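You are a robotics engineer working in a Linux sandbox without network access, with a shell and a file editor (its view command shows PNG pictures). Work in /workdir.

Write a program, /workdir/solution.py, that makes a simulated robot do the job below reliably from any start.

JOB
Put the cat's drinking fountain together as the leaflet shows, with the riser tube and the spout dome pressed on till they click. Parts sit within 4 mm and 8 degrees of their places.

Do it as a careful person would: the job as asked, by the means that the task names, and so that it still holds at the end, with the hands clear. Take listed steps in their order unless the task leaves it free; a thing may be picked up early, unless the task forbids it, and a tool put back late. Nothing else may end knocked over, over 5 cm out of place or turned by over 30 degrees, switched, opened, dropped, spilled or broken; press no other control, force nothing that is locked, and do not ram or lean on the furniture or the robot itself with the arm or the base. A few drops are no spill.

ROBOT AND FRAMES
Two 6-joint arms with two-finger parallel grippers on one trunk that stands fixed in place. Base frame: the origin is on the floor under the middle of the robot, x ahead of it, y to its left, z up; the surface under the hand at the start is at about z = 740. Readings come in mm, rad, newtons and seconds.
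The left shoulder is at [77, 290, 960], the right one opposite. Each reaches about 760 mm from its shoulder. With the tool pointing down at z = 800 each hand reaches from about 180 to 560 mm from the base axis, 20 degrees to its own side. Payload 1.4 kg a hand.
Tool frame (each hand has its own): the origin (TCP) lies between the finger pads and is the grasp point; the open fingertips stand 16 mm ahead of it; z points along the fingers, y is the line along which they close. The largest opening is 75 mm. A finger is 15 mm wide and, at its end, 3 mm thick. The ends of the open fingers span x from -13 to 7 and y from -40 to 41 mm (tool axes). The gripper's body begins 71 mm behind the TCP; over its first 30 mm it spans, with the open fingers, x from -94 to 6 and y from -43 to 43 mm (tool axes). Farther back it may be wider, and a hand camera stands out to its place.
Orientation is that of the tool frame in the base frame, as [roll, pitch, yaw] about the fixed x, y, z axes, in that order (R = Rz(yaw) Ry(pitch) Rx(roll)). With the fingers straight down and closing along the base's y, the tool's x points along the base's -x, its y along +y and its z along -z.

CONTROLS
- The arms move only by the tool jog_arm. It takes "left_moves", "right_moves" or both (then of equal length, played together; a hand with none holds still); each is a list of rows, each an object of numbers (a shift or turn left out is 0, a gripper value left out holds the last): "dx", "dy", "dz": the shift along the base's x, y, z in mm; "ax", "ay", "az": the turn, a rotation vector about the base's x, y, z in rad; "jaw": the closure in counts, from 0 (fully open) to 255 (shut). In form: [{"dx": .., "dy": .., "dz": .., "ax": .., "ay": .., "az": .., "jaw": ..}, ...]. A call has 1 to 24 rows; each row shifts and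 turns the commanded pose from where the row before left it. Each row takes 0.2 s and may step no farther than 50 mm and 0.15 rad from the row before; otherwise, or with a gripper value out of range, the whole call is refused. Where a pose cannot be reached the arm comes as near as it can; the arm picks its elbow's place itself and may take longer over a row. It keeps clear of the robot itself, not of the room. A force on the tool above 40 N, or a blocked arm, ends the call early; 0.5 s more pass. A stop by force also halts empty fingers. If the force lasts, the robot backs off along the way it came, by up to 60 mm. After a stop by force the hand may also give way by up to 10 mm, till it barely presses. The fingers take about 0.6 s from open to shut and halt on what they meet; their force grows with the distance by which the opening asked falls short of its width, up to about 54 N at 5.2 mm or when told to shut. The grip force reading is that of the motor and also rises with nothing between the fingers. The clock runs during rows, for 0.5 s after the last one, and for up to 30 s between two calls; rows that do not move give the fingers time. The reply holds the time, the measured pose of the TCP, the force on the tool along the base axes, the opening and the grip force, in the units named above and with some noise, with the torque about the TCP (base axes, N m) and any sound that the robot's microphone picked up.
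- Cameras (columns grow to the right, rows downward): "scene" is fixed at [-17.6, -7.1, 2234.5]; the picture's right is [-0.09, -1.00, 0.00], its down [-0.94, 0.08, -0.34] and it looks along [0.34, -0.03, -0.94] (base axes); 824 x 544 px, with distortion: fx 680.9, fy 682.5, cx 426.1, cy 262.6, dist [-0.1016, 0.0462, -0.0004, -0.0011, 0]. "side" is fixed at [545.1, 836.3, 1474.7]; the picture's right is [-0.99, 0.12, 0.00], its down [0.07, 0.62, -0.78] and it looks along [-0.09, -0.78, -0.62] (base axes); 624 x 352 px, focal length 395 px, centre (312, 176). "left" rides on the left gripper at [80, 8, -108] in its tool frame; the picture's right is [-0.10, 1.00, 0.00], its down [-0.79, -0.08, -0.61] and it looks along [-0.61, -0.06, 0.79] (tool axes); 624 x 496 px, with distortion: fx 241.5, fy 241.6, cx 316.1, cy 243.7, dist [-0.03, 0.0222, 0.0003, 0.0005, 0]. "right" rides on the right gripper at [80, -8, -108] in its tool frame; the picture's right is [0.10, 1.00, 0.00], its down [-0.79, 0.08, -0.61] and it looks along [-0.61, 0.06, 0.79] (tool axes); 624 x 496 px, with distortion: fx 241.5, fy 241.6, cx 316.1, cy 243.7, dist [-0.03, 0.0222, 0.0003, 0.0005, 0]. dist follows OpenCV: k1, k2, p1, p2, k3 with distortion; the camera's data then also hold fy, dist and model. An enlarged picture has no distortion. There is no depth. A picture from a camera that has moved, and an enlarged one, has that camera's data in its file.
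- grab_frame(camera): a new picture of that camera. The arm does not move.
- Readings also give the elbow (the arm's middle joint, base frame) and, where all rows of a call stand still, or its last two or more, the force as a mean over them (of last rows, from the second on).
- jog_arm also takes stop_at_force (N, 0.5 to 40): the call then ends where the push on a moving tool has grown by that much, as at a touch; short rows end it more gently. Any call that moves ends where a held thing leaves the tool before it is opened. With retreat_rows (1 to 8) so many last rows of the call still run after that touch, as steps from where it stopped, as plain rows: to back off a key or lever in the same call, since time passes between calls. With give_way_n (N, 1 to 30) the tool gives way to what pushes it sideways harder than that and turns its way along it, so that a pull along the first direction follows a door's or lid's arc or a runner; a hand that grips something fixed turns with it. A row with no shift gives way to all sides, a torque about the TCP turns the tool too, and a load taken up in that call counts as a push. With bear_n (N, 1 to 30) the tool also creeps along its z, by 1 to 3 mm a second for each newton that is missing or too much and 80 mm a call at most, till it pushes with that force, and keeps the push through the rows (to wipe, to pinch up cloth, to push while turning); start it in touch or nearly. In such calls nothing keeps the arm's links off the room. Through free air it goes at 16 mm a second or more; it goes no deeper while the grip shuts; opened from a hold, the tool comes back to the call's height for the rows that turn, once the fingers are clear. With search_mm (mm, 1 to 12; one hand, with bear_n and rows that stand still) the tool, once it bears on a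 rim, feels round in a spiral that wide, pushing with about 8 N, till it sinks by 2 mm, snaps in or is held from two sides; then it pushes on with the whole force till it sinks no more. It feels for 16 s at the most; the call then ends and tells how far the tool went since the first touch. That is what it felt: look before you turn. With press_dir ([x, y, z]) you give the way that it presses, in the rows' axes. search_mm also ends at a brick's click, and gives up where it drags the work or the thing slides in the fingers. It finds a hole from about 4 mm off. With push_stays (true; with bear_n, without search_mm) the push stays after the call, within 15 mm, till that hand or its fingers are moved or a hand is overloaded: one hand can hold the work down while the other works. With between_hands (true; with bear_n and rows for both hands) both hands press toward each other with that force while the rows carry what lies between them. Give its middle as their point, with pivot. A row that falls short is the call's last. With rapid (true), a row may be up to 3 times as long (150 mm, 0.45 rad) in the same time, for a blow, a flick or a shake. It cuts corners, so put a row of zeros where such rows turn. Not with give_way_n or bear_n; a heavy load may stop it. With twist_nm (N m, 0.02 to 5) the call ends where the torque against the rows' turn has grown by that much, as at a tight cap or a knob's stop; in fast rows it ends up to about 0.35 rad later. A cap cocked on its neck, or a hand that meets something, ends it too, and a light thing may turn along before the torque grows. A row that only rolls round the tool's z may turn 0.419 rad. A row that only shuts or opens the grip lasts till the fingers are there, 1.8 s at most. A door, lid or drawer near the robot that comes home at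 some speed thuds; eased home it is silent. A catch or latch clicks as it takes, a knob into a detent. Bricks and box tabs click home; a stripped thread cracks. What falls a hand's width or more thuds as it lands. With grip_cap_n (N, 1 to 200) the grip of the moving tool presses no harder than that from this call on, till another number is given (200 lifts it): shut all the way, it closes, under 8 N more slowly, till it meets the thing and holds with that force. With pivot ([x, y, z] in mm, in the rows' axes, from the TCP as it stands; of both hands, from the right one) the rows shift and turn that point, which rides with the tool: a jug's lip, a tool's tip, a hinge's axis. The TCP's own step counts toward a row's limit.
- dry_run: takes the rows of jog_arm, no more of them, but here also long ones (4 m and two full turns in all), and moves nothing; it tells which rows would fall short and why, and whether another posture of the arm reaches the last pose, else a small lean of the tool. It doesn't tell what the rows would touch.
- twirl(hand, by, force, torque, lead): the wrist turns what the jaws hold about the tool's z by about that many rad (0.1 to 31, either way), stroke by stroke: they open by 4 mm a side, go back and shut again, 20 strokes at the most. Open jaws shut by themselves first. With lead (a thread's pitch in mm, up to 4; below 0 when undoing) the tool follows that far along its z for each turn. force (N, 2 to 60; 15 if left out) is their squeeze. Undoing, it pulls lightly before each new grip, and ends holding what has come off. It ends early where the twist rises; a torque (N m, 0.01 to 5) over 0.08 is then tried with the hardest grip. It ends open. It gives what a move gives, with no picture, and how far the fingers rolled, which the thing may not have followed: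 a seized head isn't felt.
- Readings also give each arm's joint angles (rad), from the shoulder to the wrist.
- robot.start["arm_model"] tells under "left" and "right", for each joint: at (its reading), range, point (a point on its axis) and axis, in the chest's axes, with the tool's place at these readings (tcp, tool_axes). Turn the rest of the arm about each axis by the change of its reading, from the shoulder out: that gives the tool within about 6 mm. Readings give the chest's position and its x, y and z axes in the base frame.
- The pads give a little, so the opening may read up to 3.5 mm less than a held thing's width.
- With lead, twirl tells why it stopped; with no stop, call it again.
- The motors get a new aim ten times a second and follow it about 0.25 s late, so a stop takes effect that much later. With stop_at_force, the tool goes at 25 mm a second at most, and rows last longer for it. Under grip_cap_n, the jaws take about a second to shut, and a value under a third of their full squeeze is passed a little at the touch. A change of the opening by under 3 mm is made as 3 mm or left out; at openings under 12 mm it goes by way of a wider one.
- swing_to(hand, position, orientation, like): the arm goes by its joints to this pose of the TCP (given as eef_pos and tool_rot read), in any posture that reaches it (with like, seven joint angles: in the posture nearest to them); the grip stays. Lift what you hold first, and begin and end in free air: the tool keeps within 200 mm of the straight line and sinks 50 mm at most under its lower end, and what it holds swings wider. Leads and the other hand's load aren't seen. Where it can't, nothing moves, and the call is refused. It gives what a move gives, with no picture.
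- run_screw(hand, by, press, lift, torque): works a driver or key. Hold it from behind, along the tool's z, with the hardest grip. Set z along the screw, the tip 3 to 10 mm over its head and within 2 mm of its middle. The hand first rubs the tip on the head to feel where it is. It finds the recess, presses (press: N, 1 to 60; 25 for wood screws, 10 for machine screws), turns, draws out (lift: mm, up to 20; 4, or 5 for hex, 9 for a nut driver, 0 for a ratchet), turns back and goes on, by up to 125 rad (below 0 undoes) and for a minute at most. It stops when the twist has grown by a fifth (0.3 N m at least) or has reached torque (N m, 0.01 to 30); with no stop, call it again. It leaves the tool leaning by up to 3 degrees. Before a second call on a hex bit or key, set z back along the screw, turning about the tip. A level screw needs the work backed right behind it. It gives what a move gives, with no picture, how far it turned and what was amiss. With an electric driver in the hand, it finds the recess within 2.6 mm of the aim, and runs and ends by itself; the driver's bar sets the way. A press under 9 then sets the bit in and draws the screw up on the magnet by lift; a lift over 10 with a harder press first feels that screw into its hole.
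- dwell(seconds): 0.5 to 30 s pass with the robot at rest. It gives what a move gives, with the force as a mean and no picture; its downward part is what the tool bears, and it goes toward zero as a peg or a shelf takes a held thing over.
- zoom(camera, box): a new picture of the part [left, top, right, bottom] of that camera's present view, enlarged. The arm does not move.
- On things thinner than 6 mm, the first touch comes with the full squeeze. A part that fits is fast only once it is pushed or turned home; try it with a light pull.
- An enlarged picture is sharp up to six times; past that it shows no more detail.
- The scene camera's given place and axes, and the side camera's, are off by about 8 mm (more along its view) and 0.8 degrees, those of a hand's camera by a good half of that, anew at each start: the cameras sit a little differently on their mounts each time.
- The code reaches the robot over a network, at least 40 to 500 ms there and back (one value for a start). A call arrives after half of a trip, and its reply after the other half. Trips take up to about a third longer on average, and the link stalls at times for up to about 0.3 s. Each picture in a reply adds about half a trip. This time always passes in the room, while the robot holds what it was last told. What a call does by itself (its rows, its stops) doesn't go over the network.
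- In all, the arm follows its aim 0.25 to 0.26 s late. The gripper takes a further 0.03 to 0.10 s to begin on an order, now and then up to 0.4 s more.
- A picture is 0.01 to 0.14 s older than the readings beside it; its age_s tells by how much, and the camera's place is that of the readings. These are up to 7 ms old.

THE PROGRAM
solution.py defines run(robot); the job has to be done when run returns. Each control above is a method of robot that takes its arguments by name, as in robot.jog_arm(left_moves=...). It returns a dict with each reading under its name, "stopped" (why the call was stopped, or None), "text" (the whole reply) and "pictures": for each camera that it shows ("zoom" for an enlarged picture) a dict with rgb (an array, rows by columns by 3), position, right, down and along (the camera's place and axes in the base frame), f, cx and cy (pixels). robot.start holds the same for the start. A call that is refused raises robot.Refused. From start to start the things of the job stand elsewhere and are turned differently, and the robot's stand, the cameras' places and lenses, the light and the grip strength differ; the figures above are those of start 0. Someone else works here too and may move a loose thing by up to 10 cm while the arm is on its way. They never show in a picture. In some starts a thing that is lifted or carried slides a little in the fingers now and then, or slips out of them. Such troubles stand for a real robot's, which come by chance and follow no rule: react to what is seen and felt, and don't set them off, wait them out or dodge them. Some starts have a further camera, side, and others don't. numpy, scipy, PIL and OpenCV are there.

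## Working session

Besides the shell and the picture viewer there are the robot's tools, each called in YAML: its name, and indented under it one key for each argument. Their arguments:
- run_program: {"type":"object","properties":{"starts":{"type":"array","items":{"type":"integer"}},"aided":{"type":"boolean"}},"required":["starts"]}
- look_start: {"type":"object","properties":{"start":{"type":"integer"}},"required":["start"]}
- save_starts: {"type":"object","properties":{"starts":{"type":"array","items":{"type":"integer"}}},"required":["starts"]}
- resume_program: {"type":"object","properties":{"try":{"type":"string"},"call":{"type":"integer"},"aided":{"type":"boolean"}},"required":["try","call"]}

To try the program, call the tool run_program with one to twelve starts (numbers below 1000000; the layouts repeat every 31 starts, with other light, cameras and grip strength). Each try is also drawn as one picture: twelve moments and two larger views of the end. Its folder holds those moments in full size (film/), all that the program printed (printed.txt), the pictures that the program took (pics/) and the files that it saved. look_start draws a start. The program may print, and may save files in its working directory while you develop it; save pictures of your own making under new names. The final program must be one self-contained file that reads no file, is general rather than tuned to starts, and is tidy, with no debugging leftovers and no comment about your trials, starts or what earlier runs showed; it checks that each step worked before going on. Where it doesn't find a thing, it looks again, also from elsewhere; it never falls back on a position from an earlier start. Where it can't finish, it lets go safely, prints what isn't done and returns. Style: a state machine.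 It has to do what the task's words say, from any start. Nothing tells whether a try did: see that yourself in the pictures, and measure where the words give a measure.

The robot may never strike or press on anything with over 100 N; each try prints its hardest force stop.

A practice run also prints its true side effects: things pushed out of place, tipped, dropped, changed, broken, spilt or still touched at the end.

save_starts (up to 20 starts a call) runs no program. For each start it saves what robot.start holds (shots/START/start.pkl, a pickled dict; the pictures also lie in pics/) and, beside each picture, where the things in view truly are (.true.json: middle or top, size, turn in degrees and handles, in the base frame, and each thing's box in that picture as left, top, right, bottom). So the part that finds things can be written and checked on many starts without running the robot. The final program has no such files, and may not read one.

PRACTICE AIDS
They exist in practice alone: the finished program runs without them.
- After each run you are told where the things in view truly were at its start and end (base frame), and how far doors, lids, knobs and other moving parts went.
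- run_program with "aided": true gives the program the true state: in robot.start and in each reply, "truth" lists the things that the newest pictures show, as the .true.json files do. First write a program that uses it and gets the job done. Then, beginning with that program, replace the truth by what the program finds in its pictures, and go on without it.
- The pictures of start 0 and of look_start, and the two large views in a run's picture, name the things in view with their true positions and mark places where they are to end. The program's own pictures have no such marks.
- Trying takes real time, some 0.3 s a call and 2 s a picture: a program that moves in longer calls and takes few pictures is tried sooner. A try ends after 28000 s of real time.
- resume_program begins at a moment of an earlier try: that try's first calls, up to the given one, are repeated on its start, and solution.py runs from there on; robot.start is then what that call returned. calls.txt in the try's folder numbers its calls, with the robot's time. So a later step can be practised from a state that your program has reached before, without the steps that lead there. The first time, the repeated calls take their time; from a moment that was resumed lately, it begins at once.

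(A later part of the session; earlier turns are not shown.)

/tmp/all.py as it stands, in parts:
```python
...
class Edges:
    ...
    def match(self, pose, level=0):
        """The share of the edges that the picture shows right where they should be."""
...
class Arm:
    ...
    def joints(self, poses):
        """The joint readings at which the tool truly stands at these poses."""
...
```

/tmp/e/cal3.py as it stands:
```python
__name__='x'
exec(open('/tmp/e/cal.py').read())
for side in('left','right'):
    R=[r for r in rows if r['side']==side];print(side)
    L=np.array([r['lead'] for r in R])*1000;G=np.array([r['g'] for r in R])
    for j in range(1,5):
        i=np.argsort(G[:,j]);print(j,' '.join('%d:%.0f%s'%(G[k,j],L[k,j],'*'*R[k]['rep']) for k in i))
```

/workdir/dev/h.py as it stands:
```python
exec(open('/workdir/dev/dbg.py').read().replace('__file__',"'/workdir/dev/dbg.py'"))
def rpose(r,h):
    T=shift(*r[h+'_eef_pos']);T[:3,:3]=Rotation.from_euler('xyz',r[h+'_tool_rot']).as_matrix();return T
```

```bash
cd /workdir && cat /tmp/e/cal.py; cat dev/off.py; OMP_NUM_THREADS=1 python /tmp/e/cal.py 026_start15 | tail -30; OMP_NUM_THREADS=1 python /tmp/e/cal3.py 026_start15 | tail -12
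```

```text
exec(open('/tmp/e/err.py').read().split('for run in')[0])
rows=pickle.load(open('/workdir/runs/%s/calib.pkl'%sys.argv[1],'rb'))
rows=[r for r in rows if r['match']>0.55 and r['share']>0.4]
tr=rows[0]['truth'];T0=tpose(tr)
def feat(kind,r):
    q=r['q'];g=r['g'];I=np.eye(6);c=[np.zeros((6,0))]
    if 'j' in kind: c.append(I*0.03)
    if 'g' in kind: c.append((I*g*5e-5)[:,1:5])
    if 'k' in kind: c.append((I*np.tanh(g/5)*0.02)[:,3:5])
    if 'l' in kind: c.append(I*np.tanh(r['lead']/0.003)*0.01)
    if 'a' in kind: c.append(I*q*0.02)
    if 'h' in kind: c+=[I*np.sin(q)*.02,I*np.cos(q)*.02]
    if 'H' in kind: c+=[I*np.sin(2*q)*.02,I*np.cos(2*q)*.02]
    return np.hstack(c)
S=np.r_[1,1,1,.004,.004,.004];ST=np.r_[1,1,.3,.003,.003,.01];SM=np.r_[1,1,1,.005,.005,.005];SS=np.r_[5,5,5,.05,.05,.05]
def adj(p): return np.block([[np.eye(3),-skew(p)],[np.zeros((3,3)),np.eye(3)]])
for r in rows: r['g']=grav(r['root'],r['q'])
def solve(R,kind):
    F=[feat(kind,r) for r in R];nf=F[0].shape[1];x=np.zeros(12+nf+6)
    for it in range(4):
        tank=nudge(T0,x[:6]*ST);mount=nudge(R[-1]['mount'],x[6:12]*SM);A=[];y=[]
        for r,f in zip(R,F):
            q=r['q']+f@x[12:12+nf];T=forward(r['root'],q);ax=np.kron(np.eye(2),turn('z',q[0])[:3,:3])*SS*('s' in kind);T=nudge(T,ax@x[-6:])
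            true=tank@inv(r['fit'])@r['cam']@inv(mount);y.append(between(T,true)/S)
            A.append(np.hstack([-adj(true[:3,3]-tank[:3,3])*ST,adj(true[:3,3]-(true@mount)[:3,3])@np.kron(np.eye(2),true[:3,:3])*SM,jac(r['root'],q)@f,ax])/S[:,None])
        y=np.array(y);w=np.repeat(1/np.sqrt(1+(y**2).mean(1)/4),6)[:,None];A=np.vstack(A)*w
        x+=np.linalg.solve(A.T@A+np.eye(len(x)),A.T@(y.ravel()*w[:,0])-x)
    return x,y*S
if __name__=='__main__':
  for side in('left','right'):
    R=[r for r in rows if r['side']==side];print(side,len(R))
    for kind in('s','j','js','jg','jk','jl','ja','jgk','jgkl','jgkla','jgklh','jgklH'):
        x,o=solve(R,kind)
        print('  %-6s'%kind,np.r_[o[:,:3].std(0),deg(o[:,3:].std(0))],'|',x[6:12].round(1),'|',deg(x[12:18]*.03).round(1),x[18:-6].round(1))
"""Offline world from a saved start with the true places."""
exec(open('/workdir/dev/h.py').read())
LEAF={0:(862,21,-78),2:(850,263,-90),4:(862,240,-84),5:(847,193,-101),6:(801,197,-87),7:(835,239,-97),8:(802,-40,-86),10:(749,203,-86),12:(773,144,-99),14:(783,-63,-97),15:(877,6,-100),16:(795,20,-86),17:(839,60,-92),18:(714,-8,-81)}
import time
class Fake:
    class Refused(Exception): pass
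    def __init__(s,n): s.start=pickle.load(open(f'/workdir/shots/{n}/start.pkl','rb'))
def truth(n):
    T={}
    for f in glob.glob(f'/workdir/shots/{n}/pics/*.true.json'):
        for t in json.load(open(f))['things']: T[SHORT[t['name']]]=t
    return T
def world_of(n):
    w=World(Fake(n));T=truth(n)
    for k,t in T.items():
        if k in SHAPES: w.put(k,None,tpose(t),spread(1,1))
    if 'leaflet' not in T and 'leaflet' in SHAPES:
        x,y,a=LEAF.get(n,(860,50,-90));w.put('leaflet',None,flat(x,y,740,rad(a)),spread(1,1))
    w.table=w.corners(w.things())[:,:2]
    return w
left 46
  s      [1.13 0.92 1.85 0.16 0.2  0.37] | [ 0.9 -2.3 -1.8  1.7  0.4 -5.1] | [-1.2  0.8 -1.1 -1.6 -0.4  0.2] []
  j      [0.86 0.86 0.64 0.09 0.09 0.14] | [ 0.9  0.3 -0.6  0.2  0.1 -0.4] | [ 1.1 -0.3  1.1 -1.2  2.6 -1.9] []
  js     [0.86 0.86 0.41 0.08 0.09 0.15] | [ 1.1  0.4 -1.2  0.2  0.1 -0.4] | [ 1.   0.2  0.8 -1.3  2.8 -1.9] []
  jg     [0.87 0.86 0.45 0.08 0.09 0.14] | [ 1.   0.4 -0.4  0.2  0.2 -0.4] | [ 1.1 -1.2  1.3 -1.1  2.6 -1.9] [-0.3  0.  -0.6 -0.7]
  jk     [0.86 0.87 0.66 0.08 0.08 0.14] | [ 0.8  0.3 -0.4  0.2 -0.  -0.4] | [ 1.1 -0.3  1.2 -0.8  2.6 -1.9] [ 0.3 -0.1]
  jl     [0.26 0.26 0.49 0.08 0.08 0.1 ] | [ 0.7  0.1 -1.7  0.1  0.1 -0.2] | [ 1.  -0.   0.8 -1.1  2.6 -2. ] [-0.3 -0.   0.  -0.  -0.1 -0.1]
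  ja     [0.86 0.87 0.45 0.08 0.08 0.14] | [ 1.1  0.3 -0.6  0.2 -0.2 -0.4] | [ 0.9 -0.6  1.4 -0.6  2.6 -1.9] [-0.1  0.2 -0.2 -0.3 -0.3  0. ]
  jgk    [0.86 0.87 0.45 0.08 0.08 0.14] | [ 1.   0.4 -0.3  0.2  0.  -0.4] | [ 1.1 -1.2  1.2 -0.7  2.6 -1.9] [-0.4 -0.  -0.7 -0.1  0.3 -0.1]
  jgkl   [0.3  0.28 0.29 0.06 0.07 0.08] | [ 0.7  0.1 -1.3  0.2 -0.2 -0.3] | [ 1.  -0.9  1.2 -0.7  2.6 -2. ] [-0.3  0.2 -0.6 -0.4  0.3 -0.1 -0.3 -0.1  0.  -0.  -0.1 -0. ]
  jgkla  [0.27 0.29 0.3  0.06 0.07 0.07] | [ 0.7  0.1 -0.9  0.1 -0.5 -0.2] | [ 1.1 -0.6  1.5 -0.3  2.6 -2. ] [-0.1  0.1  0.1 -0.1  0.1 -0.1 -0.3 -0.1  0.  -0.  -0.1 -0.1  0.1  0.2 -0.2 -0.3 -0.1  0.1]
  jgklh  [0.27 0.29 0.28 0.07 0.07 0.07] | [ 0.8  0.1 -0.7  0.1 -0.5 -0.2] | [ 0.6 -0.4  1.1 -0.4  2.4 -2. ] [ 0.2  0.1 -0.  -0.   0.2 -0.1 -0.3 -0.1  0.  -0.  -0.1 -0.1 -0.2  0.5  0.1 -0.4 -0.2  0.1  0.3 -0.   0.3  0.1  0.1  0. ]
  jgklH  [0.26 0.28 0.3  0.06 0.07 0.07] | [ 0.8  0.1 -0.7  0.1 -0.5 -0.2] | [ 0.9 -0.1  1.1 -0.5  2.5 -2. ] [ 0.3  0.1 -0.   0.   0.2 -0.1 -0.3 -0.1  0.   0.  -0.1 -0.1 -0.1  0.3  0.1 -0.  -0.2  0.1  0.  -0.2  0.1  0.2  0.   0. ]
right 46
  s      [1.54 1.78 3.24 0.15 0.25 0.56] | [ 0.8  3.9  2.6 -0.8 -0.5  6.3] | [-3.6 -2.  -1.5  1.6  2.  -0.9] []
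  j      [0.69 1.06 0.67 0.1  0.13 0.14] | [ 0.7  0.4  1.5  0.3 -0.6 -0. ] | [-2.3 -0.   0.8  2.4 -2.8  2.6] []
  js     [0.72 1.18 0.52 0.09 0.12 0.14] | [ 0.5  0.1  2.5  0.4 -0.6  0.2] | [-2.4 -0.4  1.4  2.5 -3.   2.7] []
  jg     [0.64 1.09 0.57 0.1  0.12 0.14] | [ 0.7  0.4  1.8  0.3 -0.8 -0. ] | [-2.3  0.6 -0.5  2.4 -2.8  2.6] [ 0.2 -1.  -0.5  0.5]
  jk     [0.62 1.07 0.69 0.09 0.11 0.14] | [ 0.7  0.4  1.6  0.2 -0.7 -0. ] | [-2.3  0.   0.8  2.2 -2.8  2.6] [-0.2  0. ]
  jl     [0.57 0.42 0.57 0.09 0.1  0.09] | [ 0.8  0.6  0.4  0.3 -0.7 -0.1] | [-2.3  0.4  0.4  2.5 -2.8  2.7] [-0.3 -0.2 -0.   0.  -0.1 -0.1]
  ja     [0.69 1.06 0.56 0.1  0.13 0.15] | [ 0.8  0.5  0.7  0.3 -0.8 -0. ] | [-2.   0.8 -0.6  2.5 -2.8  2.6] [-0.5 -0.1  0.3  0.1 -0.  -0. ]
  jgk    [0.61 1.09 0.58 0.09 0.12 0.14] | [ 0.6  0.5  1.8  0.3 -0.8 -0. ] | [-2.3  0.6 -0.4  2.3 -2.8  2.6] [ 0.2 -0.8 -0.3  0.6 -0.1 -0. ]
  jgkl   [0.45 0.44 0.44 0.09 0.11 0.09] | [ 0.8  0.6  0.8  0.4 -0.9 -0.1] | [-2.3  0.9 -0.7  2.4 -2.8  2.7] [ 0.2 -0.8 -0.3  0.3 -0.1 -0.  -0.4 -0.1  0.   0.  -0.1 -0.1]
  jgkla  [0.44 0.44 0.41 0.09 0.1  0.1 ] | [ 0.8  0.6  0.8  0.4 -0.8 -0.1] | [-2.2  1.  -1.7  2.3 -2.8  2.7] [ 0.3 -0.9 -0.2  0.1 -0.2 -0.1 -0.3 -0.1 -0.   0.  -0.1 -0.1 -0.1  0.4  0.4  0.3  0.1 -0. ]
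  jgklh  [0.47 0.44 0.38 0.09 0.1  0.1 ] | [ 0.8  0.6  0.8  0.4 -0.8 -0.1] | [-1.8  1.2 -0.7  1.8 -2.5  2.7] [ 0.1 -0.7 -0.3  0.1 -0.1 -0.1 -0.3 -0.1 -0.   0.  -0.1 -0.1 -0.3 -0.  -0.2  0.7  0.1 -0.  -0.4 -0.3 -0.4  0.2 -0.3 -0. ]
  jgklH  [0.45 0.42 0.4  0.09 0.1  0.09] | [ 0.8  0.6  0.7  0.4 -0.8 -0.1] | [-2.2  1.3 -0.8  2.4 -2.8  2.6] [ 0.2 -0.7 -0.3  0.1 -0.1 -0.1 -0.3 -0.1 -0.   0.  -0.1 -0.1 -0.1 -0.  -0.3  0.2  0.1 -0.1 -0.  -0.2  0.  -0.2 -0.1 -0. ]
left
1 -804:11* -799:19 -798:17 -796:21 -788:11 -785:-28* -780:10 -779:-28* -774:9 -771:5 -736:-21* -731:-24 -722:6 -718:13 -715:17 -714:-22 -711:6 -704:12 -704:-17 -700:15 -700:-21 -697:13* -694:-32* -690:17* -682:-16 -679:21 -677:11 -676:-26 -674:17 -668:-16* -663:6* -661:9 -657:13* -653:-20 -639:16 -620:-19 -619:-22 -591:13* -583:-16 -565:-18 -565:-16 -560:13 -557:-19* -556:-17 -538:-17 -537:-23
2 -393:21 -388:4 -387:12 -385:11 -384:21 -384:19 -384:13* -383:13 -383:13 -383:19* -382:-4 -382:-8* -382:-12 -381:8 -381:9 -380:12 -379:23* -378:1 -378:-11* -376:-7 -376:11 -375:13* -374:4* -373:12 -373:-18 -372:8 -372:-15* -370:-11 -370:3 -370:-16* -368:9 -368:-20 -368:-20 -367:-4 -367:15 -366:-1 -363:13 -362:4* -362:-6 -362:-6 -362:0 -362:28* -362:-15 -354:5* -351:4 -347:7
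3 -89:-10 -88:-13 -85:-18* -82:9 -82:17* -82:-16 -80:-17 -77:-21 -76:-17 -74:-13 -73:-11 -72:9* -68:-16 -64:12 -64:1 -59:-13 -59:14* -59:-18* -58:-13 -57:-13 -56:-17 -56:-17 -55:-21* -55:2 -53:-13 -51:-6* -51:-20* -50:8 -50:2* -49:-11 -48:-7 -46:9 -46:18 -44:21 -44:-1 -43:13 -43:7* -42:-24* -41:17 -40:16 -35:10 -34:-0 -34:7 -31:4 -27:3* -19:2
4 -36:-10 -35:-14* -33:4* -33:-11 -31:-12 -29:-12 -28:-14 -28:-12 -27:-10 -26:6* -24:8 -22:-10 -17:12 -16:-12 -14:-13 -12:-13 -11:12 -4:-11* -4:-14 -4:-13* -3:7 -3:10 -3:11 -1:6 0:-15 1:-15* 2:-7 2:8 2:-14 4:-11* 4:8* 4:7 6:12 6:8* 7:9 8:4 9:8 10:12 11:8* 16:-13 17:6 19:-13* 20:11 22:16 28:9 30:13*
right
1 -757:25* -748:21* -748:16 -746:21 -737:24 -728:21 -713:9 -705:13* -700:19 -698:5 -693:-31 -688:-17 -688:12 -673:14 -663:-18* -657:10 -650:22 -648:-20 -639:16 -633:-20 -633:11 -631:21 -616:-18 -612:11 -607:16* -602:17* -597:-13 -597:-17 -592:18 -587:18 -572:-15 -563:-19* -561:17* -542:-17 -539:-14 -530:-12 -529:-19 -528:12* -521:-16* -517:-17 -511:3 -492:12* -449:-19 -409:9 -365:-13 -349:-11*
2 -376:-5 -376:-1* -372:0 -370:13 -369:7* -369:2 -368:-13* -367:-5 -364:-1 -362:0 -360:-5* -359:-15* -358:-5 -358:3 -357:-18* -357:6 -356:-25 -356:-3 -355:-20 -354:-9 -353:5 -352:-5 -351:5 -348:4 -347:-11* -345:1* -344:-2 -343:-15 -343:23 -342:-27 -342:-2* -340:5 -339:-14 -339:-16 -339:-10 -339:-13 -338:-19* -338:-32* -335:-8 -331:-27 -331:8 -330:-3* -329:-10 -327:3 -322:9 -321:-14
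3 -81:-12* -80:-3 -78:10 -71:3 -66:10* -56:-12 -55:-1* -54:8 -52:-1 -52:-6 -51:-3 -50:-2 -49:12* -43:7 -42:15* -41:-8 -39:-2* -38:16 -37:-14 -35:17 -35:10 -34:-8* -33:-2 -33:10* -30:11 -28:13 -25:7 -19:-15 -17:13 -17:13 -16:1 -16:24 -16:-0* -14:23* -13:11 -13:-7 -11:1 -10:15* -9:4 -8:23 -8:0* -5:3 -5:-4 -4:5 0:-4 3:16
4 -33:-11 -25:-11* -24:-10 -24:-4 -22:-6 -22:-5 -19:-11* -17:-7 -16:-8 -16:-0* -13:-11 -13:1* -9:9 -9:-5 -8:3 -6:8 -4:-9 -3:10* -1:-10 2:10 3:-6* 3:-5 4:7 5:-3* 5:-9 5:-5* 5:6 7:11* 9:7 10:4 12:-4 13:6* 13:10 16:8 18:-4* 18:4 20:-10* 20:8 20:4 23:8 23:6 24:9 24:12 25:8 27:6 28:9
```

```bash
cd /workdir && for d in runs/025_*; do echo $d $(stat -c %y $d/start.pkl | cut -c12-19) $(stat -c %y $d/log.txt | cut -c12-19) $(tail -1 $d/log.txt | cut -c1-60); done; head -5 runs/025_start6/joints.txt; cat > /tmp/e/play.py <<'E'
import re,glob,numpy as np
np.set_printoptions(precision=1,suppress=True,linewidth=170)
for d in sorted(glob.glob('/workdir/runs/025*')):
  for side in 'lr':
    M=[];
    for l in open(d+'/joints.txt'):
        m=re.match(r'#(\d+) (\w) follow (\d+) lead \[(.*?)\] moved \[(.*?)\] lag \[(.*?)\] sag \[(.*?)\]',l)
        if m and m[2]==side and int(m[3])<12: M.append([list(map(float,m[k].split())) for k in (4,5,6,7)])
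    M=np.array(M)
    if len(M)<10: continue
    out=[]
    for j in range(6):
        p=M[M[:,1,j]>15,2,j];n=M[M[:,1,j]<-15,2,j];f=lambda v:'%3.0f~%.0f'%(np.median(v),1.48*np.median(abs(v-np.median(v)))) if len(v)>2 else '  -  '
        out.append(f(p)+'/'+f(n))
    print(d[-7:],side,len(M),' | '.join(out))
E
python /tmp/e/play.py; grep -h "see .* tank m=" runs/025*/log.txt | grep -v scene | sed -E 's/.* m=([0-9.]+) sh=([0-9.]+).*/\1/' | cut -c1-3 | sort | uniq -c; grep -h -A3 "take foam" runs/02[0-5]*/log.txt >/dev/null; grep -h "op [0-9]" runs/025*/log.txt | sed -E 's/.* op ([0-9.]+) ([0-9.]+).*/\1/' | cut -d. -f1 | sort -n | uniq -c | tr '\n' ';'
```

```text
runs/025_start0 23:58:52 00:21:56 == end #421 t=784 real=1385 ['pump']
runs/025_start13 23:58:52 00:20:48 == end #402 t=831 real=1316 ['pump']
runs/025_start15 23:58:23 00:23:15 == end #462 t=916 real=1492 ['pump', 'foam', 'cover', 'riser
runs/025_start18 23:58:22 00:21:05 == end #467 t=922 real=1363 ['pump', 'foam', 'cover', 'riser
runs/025_start19 23:58:22 00:10:32 == end #218 t=428 real=730 ['pump']
runs/025_start4 23:58:48 00:09:24 == end #193 t=428 real=637 ['pump']
runs/025_start6 23:58:50 00:12:46 == end #289 t=477 real=835 ['pump', 'foam', 'cover', 'riser'
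runs/025_start9 23:58:23 00:14:19 == end #285 t=536 real=956 ['pump']
#9 l follow 14 lead [ 881 -186  118   85   19  380] moved [ 872 -175  111   74    7  368] lag [  9 -11   7  11  11  12] sag [0 0 0 0 0 0] F [1.4 0.1 0.2] op 30.4
#10 r follow 6 lead [  22 -234  178   54  -30  525] moved [  18 -220  163   49  -23  515] lag [  4 -14  14   5  -7   9] sag [0 0 0 0 0 0] F [ 1.6 -0.6  0.1] op 29.7
#27 l follow 17 lead [-1072   246   120  -766   -19    31] moved [-1070   240   114  -754   -18    21] lag [ -2   6   6 -12  -1   9] sag [ 2  2 -0  1  0  2] F [-0.7  1.1  0. ] op 75.0
#31 l follow 12 lead [ 737  494 -624  319   33  -39] moved [ 732  480 -615  305   30  -33] lag [ 5 15 -9 13  3 -6] sag [ 3 -2 -1 -1  4  3] F [0.3 0.6 0.5] op 75.0
#34 l follow 12 lead [ 352 -734  507  447  -32  -30] moved [ 349 -727  498  435  -28  -26] lag [ 3 -7  9 12 -3 -4] sag [ 3 -2 -2  1  1  4] F [ 1.2 -0.2  0.6] op 75.0
_start0 l 139   5~1/ -7~1 |  18~5/-16~6 |   8~8/ -8~9 |  10~9/-10~9 |   9~6/ -9~7 |   6~3/ -8~6
start13 l 53   5~3/ -6~3 |  12~4/-12~4 |  13~7/-12~3 |  11~7/-13~7 |   8~4/-13~15 |   5~1/ -7~3
start13 r 60   -  / -4~3 |  14~5/-16~4 |   8~10/ -9~3 |   9~6/ -4~7 |   6~4/-12~6 |   7~3/ -8~4
start15 l 24   -  / -6~3 |  14~4/-14~8 |   4~4/-13~7 |  18~7/ -9~7 |   -  / -9~4 |   8~1/ -6~7
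start15 r 107   6~1/ -6~1 |  16~6/-16~7 |  11~9/-13~9 |  10~7/-11~9 |   9~4/ -8~5 |  10~4/ -8~4
start18 l 58   6~5/ -5~1 |  14~4/-18~3 |  11~7/ -9~7 |  13~6/-12~7 |  10~3/ -8~3 |   2~6/ -2~7
start18 r 55   4~1/ -4~3 |  12~7/-12~7 |   9~4/ -9~7 |  11~4/-12~6 |  10~7/-14~5 |   4~4/ -1~2
start19 l 39   0~7/ -7~1 |  21~21/-12~25 |   8~12/-21~31 |  17~22/ -9~7 |   8~7/ -5~7 |   7~4/ -7~1
_start4 l 69   7~3/ -6~3 |  14~5/ -4~27 |  14~13/-14~8 |  14~10/-13~10 |   9~1/ -9~1 |   6~4/ -6~4
_start6 l 50   4~2/  -   |  16~3/-18~4 |   7~5/-10~6 |  14~7/-10~4 |   4~7/ -4~1 |   6~1/  -  
_start6 r 25   4~1/  -   |  15~4/-15~3 |  10~4/-10~6 |  12~15/-10~3 |   -  /  -   |   9~6/  -  
_start9 l 34   4~3/ -5~0 |  17~3/-14~12 |   8~4/-14~6 |   9~6/-12~5 |   5~6/ -4~1 |   6~1/ -8~1
_start9 r 43   4~1/ -6~1 |  13~3/-12~1 |   9~4/-10~4 |   9~4/ -9~4 |  10~4/-11~4 |   5~6/ -6~1
      3 0.0
      1 0.1
      1 0.2
      1 0.3
      4 0.4
      8 0.5
     55 0.6
    182 0.7
    176 0.8
     51 0.9
      1 0;     19 2;      3 11;     20 14;      3 22;     89 23;     12 24;      6 26;     19 27;     18 30;      2 31;     41 33;      4 35;      8 37;      2 40;      2 41;      9 43;     21 44;      1 45;      7 47;     19 48;     10 51;      2 52;      5 54;     18 56;      1 57;      3 59;     10 63;      6 64;      7 65;      5 66;      5 69;     22 74;      9 75;
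```

```bash
cd /workdir && cat > /tmp/e/play.py <<'E'
import re,glob,numpy as np
np.set_printoptions(precision=1,suppress=True,linewidth=170)
for d in sorted(glob.glob('/workdir/runs/025*')):
  for side in 'lr':
    M=[];
    for l in open(d+'/joints.txt'):
        m=re.match(r'#(\d+) (\w) follow (\d+) lead \[(.*?)\] moved \[(.*?)\] lag \[(.*?)\] sag \[(.*?)\]',l)
        if m and m[2]==side and int(m[3])<12: M.append([list(map(float,m[k].split())) for k in (4,5,6,7)])
    M=np.array(M)
    if len(M)<10: continue
    out=[];A=M[:,2]+M[:,3]
    for j in range(6):
        p=A[M[:,1,j]>15,j];n=A[M[:,1,j]<-15,j];f=lambda v:'%3.0f~%.0f'%(np.median(v),1.48*np.median(abs(v-np.median(v)))) if len(v)>2 else '  -  '
        out.append(f(p)+'/'+f(n))
    print(d[-7:],side,len(M),' | '.join(out))
E
python /tmp/e/play.py; grep " l " runs/025_start6/joints.txt | cut -c1-140 | sed -n 8,50p
```

```text
_start0 l 139   5~3/ -7~3 |  18~7/-16~8 |   5~9/-11~13 |  10~13/-10~12 |  10~4/ -7~4 |   8~4/ -6~2
start13 l 53   4~1/ -6~1 |   8~3/-20~5 |  10~4/-13~1 |  13~4/-10~6 |   8~1/-12~13 |   8~1/ -8~2
start13 r 60   -  / -6~1 |  14~4/-18~4 |   9~4/-12~7 |   8~4/ -9~6 |   8~2/-15~4 |   1~1/-13~1
start15 l 24   -  /  0~0 |  10~3/-22~5 |   6~4/-10~11 |  22~10/ -4~10 |   -  / -7~4 |  10~1/ -2~7
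start15 r 107   6~2/ -6~1 |  12~4/-22~6 |  14~7/ -6~7 |   8~7/-14~7 |   9~4/ -8~4 |  13~3/ -7~4
start18 l 58   8~4/ -6~2 |  12~4/-26~9 |  15~9/ -8~6 |  15~10/-13~7 |  11~3/ -8~3 | -10~13/ -9~4
start18 r 55   6~1/ -4~2 |  10~6/-13~9 |   7~3/-13~6 |  12~3/-11~6 |  10~6/-10~3 |   6~2/ -4~3
start19 l 39  -2~12/ -8~1 |  16~16/-14~7 |   8~7/-18~24 |  20~32/ -9~13 |  12~8/ -6~7 |  14~9/ -5~3
_start4 l 69   6~1/ -6~1 |  21~6/  2~33 |   1~9/-23~16 |  18~14/ -7~8 |   8~1/-10~3 |   6~3/ -9~3
_start6 l 50   6~1/  -   |  19~3/-15~6 |   6~5/-10~9 |  10~4/-15~4 |   6~6/ -5~1 |  10~0/  -  
_start6 r 25   4~1/  -   |  14~1/-16~3 |   8~4/-13~6 |   6~7/-12~4 |   -  /  -   |   9~3/  -  
_start9 l 34   2~2/ -9~3 |  10~6/-18~7 |   6~3/-17~10 |  12~4/-10~5 |   6~4/ -8~2 |   3~3/ -9~4
_start9 r 43   3~2/ -7~0 |   9~4/-16~3 |   6~1/-13~4 |  12~4/ -5~6 |   8~1/-12~4 |   4~1/ -9~3
#51 l follow 16 lead [ -968  1032 -1129   285    87  -156] moved [ -964  1026 -1136   282    82  -150] lag [-4  6  7  4  5 -7] sag [ 4  1  2
#53 l follow 5 lead [ -19   20  101 -104   15  -20] moved [-12   5  90 -96   9 -11] lag [-7 15 11 -7  6 -9] sag [  4  -2   9 -11  -1   4] F 
#55 l follow 5 lead [ -9  51  66 -97 -15 -10] moved [ -5  27  71 -95 -11  -1] lag [-4 24 -5 -2 -4 -9] sag [  3  -2  11 -10  -1   4] F [-0.7 
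#57 l relax 1 lead [0 0 0 0 0 0] moved [ 3 -0 -1 -1  2  1] lag [-3  0  1  1 -2 -1] sag [ 3  2  5 -7 -1  4] F [0.4 0.  0.3] op 2.9
#58 l follow 4 lead [  0 -53 -84 124  -0   0] moved [  2 -33 -64  96   3   2] lag [ -2 -21 -21  28  -3  -2] sag [ 3  2  5 -7 -1  4] F [ 0.3 
#60 l follow 7 lead [-95 -29  55 -92 131 630] moved [-91  -6  41 -73 136 624] lag [ -4 -23  14 -19  -5   6] sag [ 3 -1 -1  1 -1  4] F [ 1.3 
#62 l follow 5 lead [  -1   30   77 -110  -24  -10] moved [  2  15  59 -82 -11  -4] lag [ -3  15  19 -28 -13  -7] sag [ 3 -1  2 -4 -8  3] F 
#63 l follow 3 lead [ -7  27  34 -56 -13   0] moved [-3  1  4 -8 -1 -0] lag [ -4  26  30 -48 -12   1] sag [ 3 -1  2 -4 -8  3] F [-0.6 -0.7  
#64 l relax 1 lead [0 0 0 0 0 0] moved [ 1 -1 -0  2  2  0] lag [-1  1  0 -2 -2 -0] sag [ 3 -1  2 -4 -8  3] F [-2.   1.1  0.1] op 2.9
#66 l follow 6 lead [   0  -67 -122  176   -0    0] moved [   3  -47 -112  162    1    3] lag [ -3 -21 -10  14  -1  -3] sag [ 3 -1  2 -4 -8 
#68 l follow 14 lead [ 234 -617 1022 -202   26 1119] moved [ 234 -606 1015 -192   14 1113] lag [  1 -10   6 -10  12   6] sag [ 3 -3  1 -1 -8
#70 l follow 6 lead [   1   90   86 -164  -20    9] moved [  -1   75   79 -152  -18    4] lag [  2  15   7 -12  -2   5] sag [ 1 -1  0 -2 -7 
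#72 l follow 7 lead [   9  157   50 -187   20   -0] moved [   1  144   43 -179    3   -1] lag [ 8 13  6 -8 17  0] sag [ 1 -1 -0 -3 -4  3] F 
#74 l relax 1 lead [0 0 0 0 0 0] moved [3 0 1 1 4 3] lag [-3 -0 -1 -1 -4 -3] sag [ 1 -2 -1 -3 -4  3] F [0.1 0.2 0. ] op 43.3
#75 l follow 4 lead [  -0 -133  -50  170   -0   -0] moved [   1 -119  -45  160   -0    2] lag [ -1 -14  -5  10  -0  -2] sag [ 1 -2 -1 -3 -4 
#78 l follow 30 lead [  -59   586 -1160   587    25 -2518] moved [  -55   566 -1169   599    17 -2508] lag [ -4  19   9 -12   8  -9] sag [ 1
#80 l follow 13 lead [ -38   43  269 -378 -105  -28] moved [ -32   29  262 -369  -97  -22] lag [-6 14  6 -9 -7 -6] sag [ 2 -0  1 -4 -5  2] F
#82 l follow 1 lead [ -8  24 -15 -14  -1 -10] moved [-4 10 -3 -7  2 -4] lag [ -4  14 -11  -8  -3  -6] sag [ 1 -0  0 -4 -3  3] F [-2.4  1.6 -
#83 l follow 21 lead [  41  138 -146  118  109   39] moved [  38  112 -130  109   93   31] lag [  3  26 -17   9  17   8] sag [ 1 -0  0 -4 -3
#85 l follow 2 lead [  8  34 -21  13  19  10] moved [  4  12 -22  17   7   3] lag [ 4 22  1 -4 12  7] sag [ 1 -0  0 -4 -3  3] F [ 0.2 -0.8  
#86 l relax 1 lead [0 0 0 0 0 0] moved [-3 -2  2  1 -2 -2] lag [ 3  2 -2 -1  2  2] sag [ 1 -0  0 -4 -3  3] F [-0.7  0.1 -0.3] op 43.3
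#88 l follow 11 lead [   0 -135 -200  321   -0    0] moved [   0 -118 -190  307   -2    2] lag [ -0 -17 -10  14   2  -2] sag [ 1 -0  0 -4 -3
#90 l follow 16 lead [ 398 -332  775 -635  -56 1328] moved [ 396 -350  767 -620  -56 1325] lag [  2  18   8 -15  -0   3] sag [ 1 -2 -1 -1 -3
#92 l follow 5 lead [  -7   82   53 -133   13  -20] moved [  -5   67   45 -125    7  -16] lag [-2 15  7 -7  5 -4] sag [-0 -0 -1 -4  1  1] F 
#94 l follow 5 lead [  -8   74   41 -106  -15   -0] moved [ -6  55  38 -94  -4   1] lag [ -2  18   3 -12 -11  -1] sag [-0 -1 -1 -3  1  2] F 
#96 l relax 1 lead [0 0 0 0 0 0] moved [-0 -2 -0  1  0  1] lag [ 0  2  0 -1 -0 -1] sag [-0  1 -3 -4  1  2] F [-1.1  0.3 -0.7] op 24.0
#97 l follow 4 lead [  0 -99 -45 131  -0   0] moved [ -0 -87 -32 116  -2  -2] lag [  0 -12 -13  15   2   2] sag [-0  1 -3 -4  1  2] F [-0.1 
#100 l follow 24 lead [-397  329 -801  717  256 1840] moved [-394  316 -817  729  251 1834] lag [ -3  13  16 -12   5   7] sag [-0  2 -5 -2  
#102 l follow 10 lead [ -11   51  147 -167  -40  -11] moved [  -9   34  141 -158  -36   -6] lag [-2 17  5 -9 -4 -5] sag [ 0  2 -1 -3 -1  2] 
#104 l follow 1 lead [ -2  22 -14  11 -17 -13] moved [ -1   8  -4   5 -11  -7] lag [ -1  14 -11   6  -5  -6] sag [ 0  2 -1 -3 -1  2] F [-1.4
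#106 l follow 7 lead [ -2  40  36 -66 -13  -9] moved [ -0  21  33 -59  -6  -6] lag [-1 19  3 -8 -7 -3] sag [ 0  2 -1 -3 -1  2] F [-0.4  1.2 
#108 l follow 11 lead [ 109   90 -104  105  277  135] moved [103  72 -96  91 265 127] lag [ 6 18 -7 14 11  8] sag [ 0  2 -1 -3 -1  2] F [-0.
#110 l follow 2 lead [ 13  30 -16  32   2  17] moved [  6  20 -19  29  -2  10] lag [ 7 10  3  3  3  7] sag [ 1  3 -1 -1 -1  2] F [ 1.4 -0.4 
#112 l follow 32 lead [-116  -54  143 -184 -278 -140] moved [-112  -51  137 -164 -263 -131] lag [ -4  -3   7 -20 -15  -9] sag [ 1  0  4 -3 -
#114 l follow 2 lead [-10  22  20 -45 -22 -17] moved [ -8  -0   6  -9 -18 -16] lag [ -2  22  14 -36  -3  -1] sag [ 1  0  4 -3 -1  2] F [0.8 
#115 l relax 1 lead [0 0 0 0 0 0] moved [ 1 -6  6 -2  2  1] lag [-1  6 -6  2 -2 -1] sag [ 1  0  4 -3 -1  2] F [ 0.7 -0.6  1.8] op 23.8
#117 l follow 11 lead [   0 -133 -213  332   -0    0] moved [   3 -112 -202  324    0    3] lag [ -2 -20 -11   9  -0  -3] sag [ 1  0  4 -3 -
#120 l follow 23 lead [ 1115  -569  1030  -643  -332 -2562] moved [ 1112  -564  1028  -631  -326 -2552] lag [  3  -5   2 -12  -5 -10] sag [ 
#122 l follow 6 lead [  15  115   33 -141  -24   14] moved [  14   99   31 -131  -12   11] lag [  1  16   1 -10 -12   3] sag [ 1  3 -0 -5  2
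#124 l follow 5 lead [  -7  100   33 -127   -2    1] moved [  -3   84   26 -117    1    0] lag [ -4  16   7 -10  -3   1] sag [-1  3 -3 -5  1
#126 l relax 1 lead [0 0 0 0 0 0] moved [-0  1 -2  0 -0 -2] lag [ 0 -1  2 -0  0  2] sag [-1  4 -3 -6  1  1] F [ 0.1  0.2 -0.2] op 57.0
#127 l follow 4 lead [   0 -111  -52  150   -0    0] moved [ -2 -98 -42 137  -1  -1] lag [  2 -14 -10  12   0   1] sag [-1  4 -3 -6  1  1] F
#130 l follow 26 lead [-1135   485 -1021   666   -53  -610] moved [-1137   479 -1039   687   -48  -608] lag [  2   6  18 -21  -5  -2] sag [-
```

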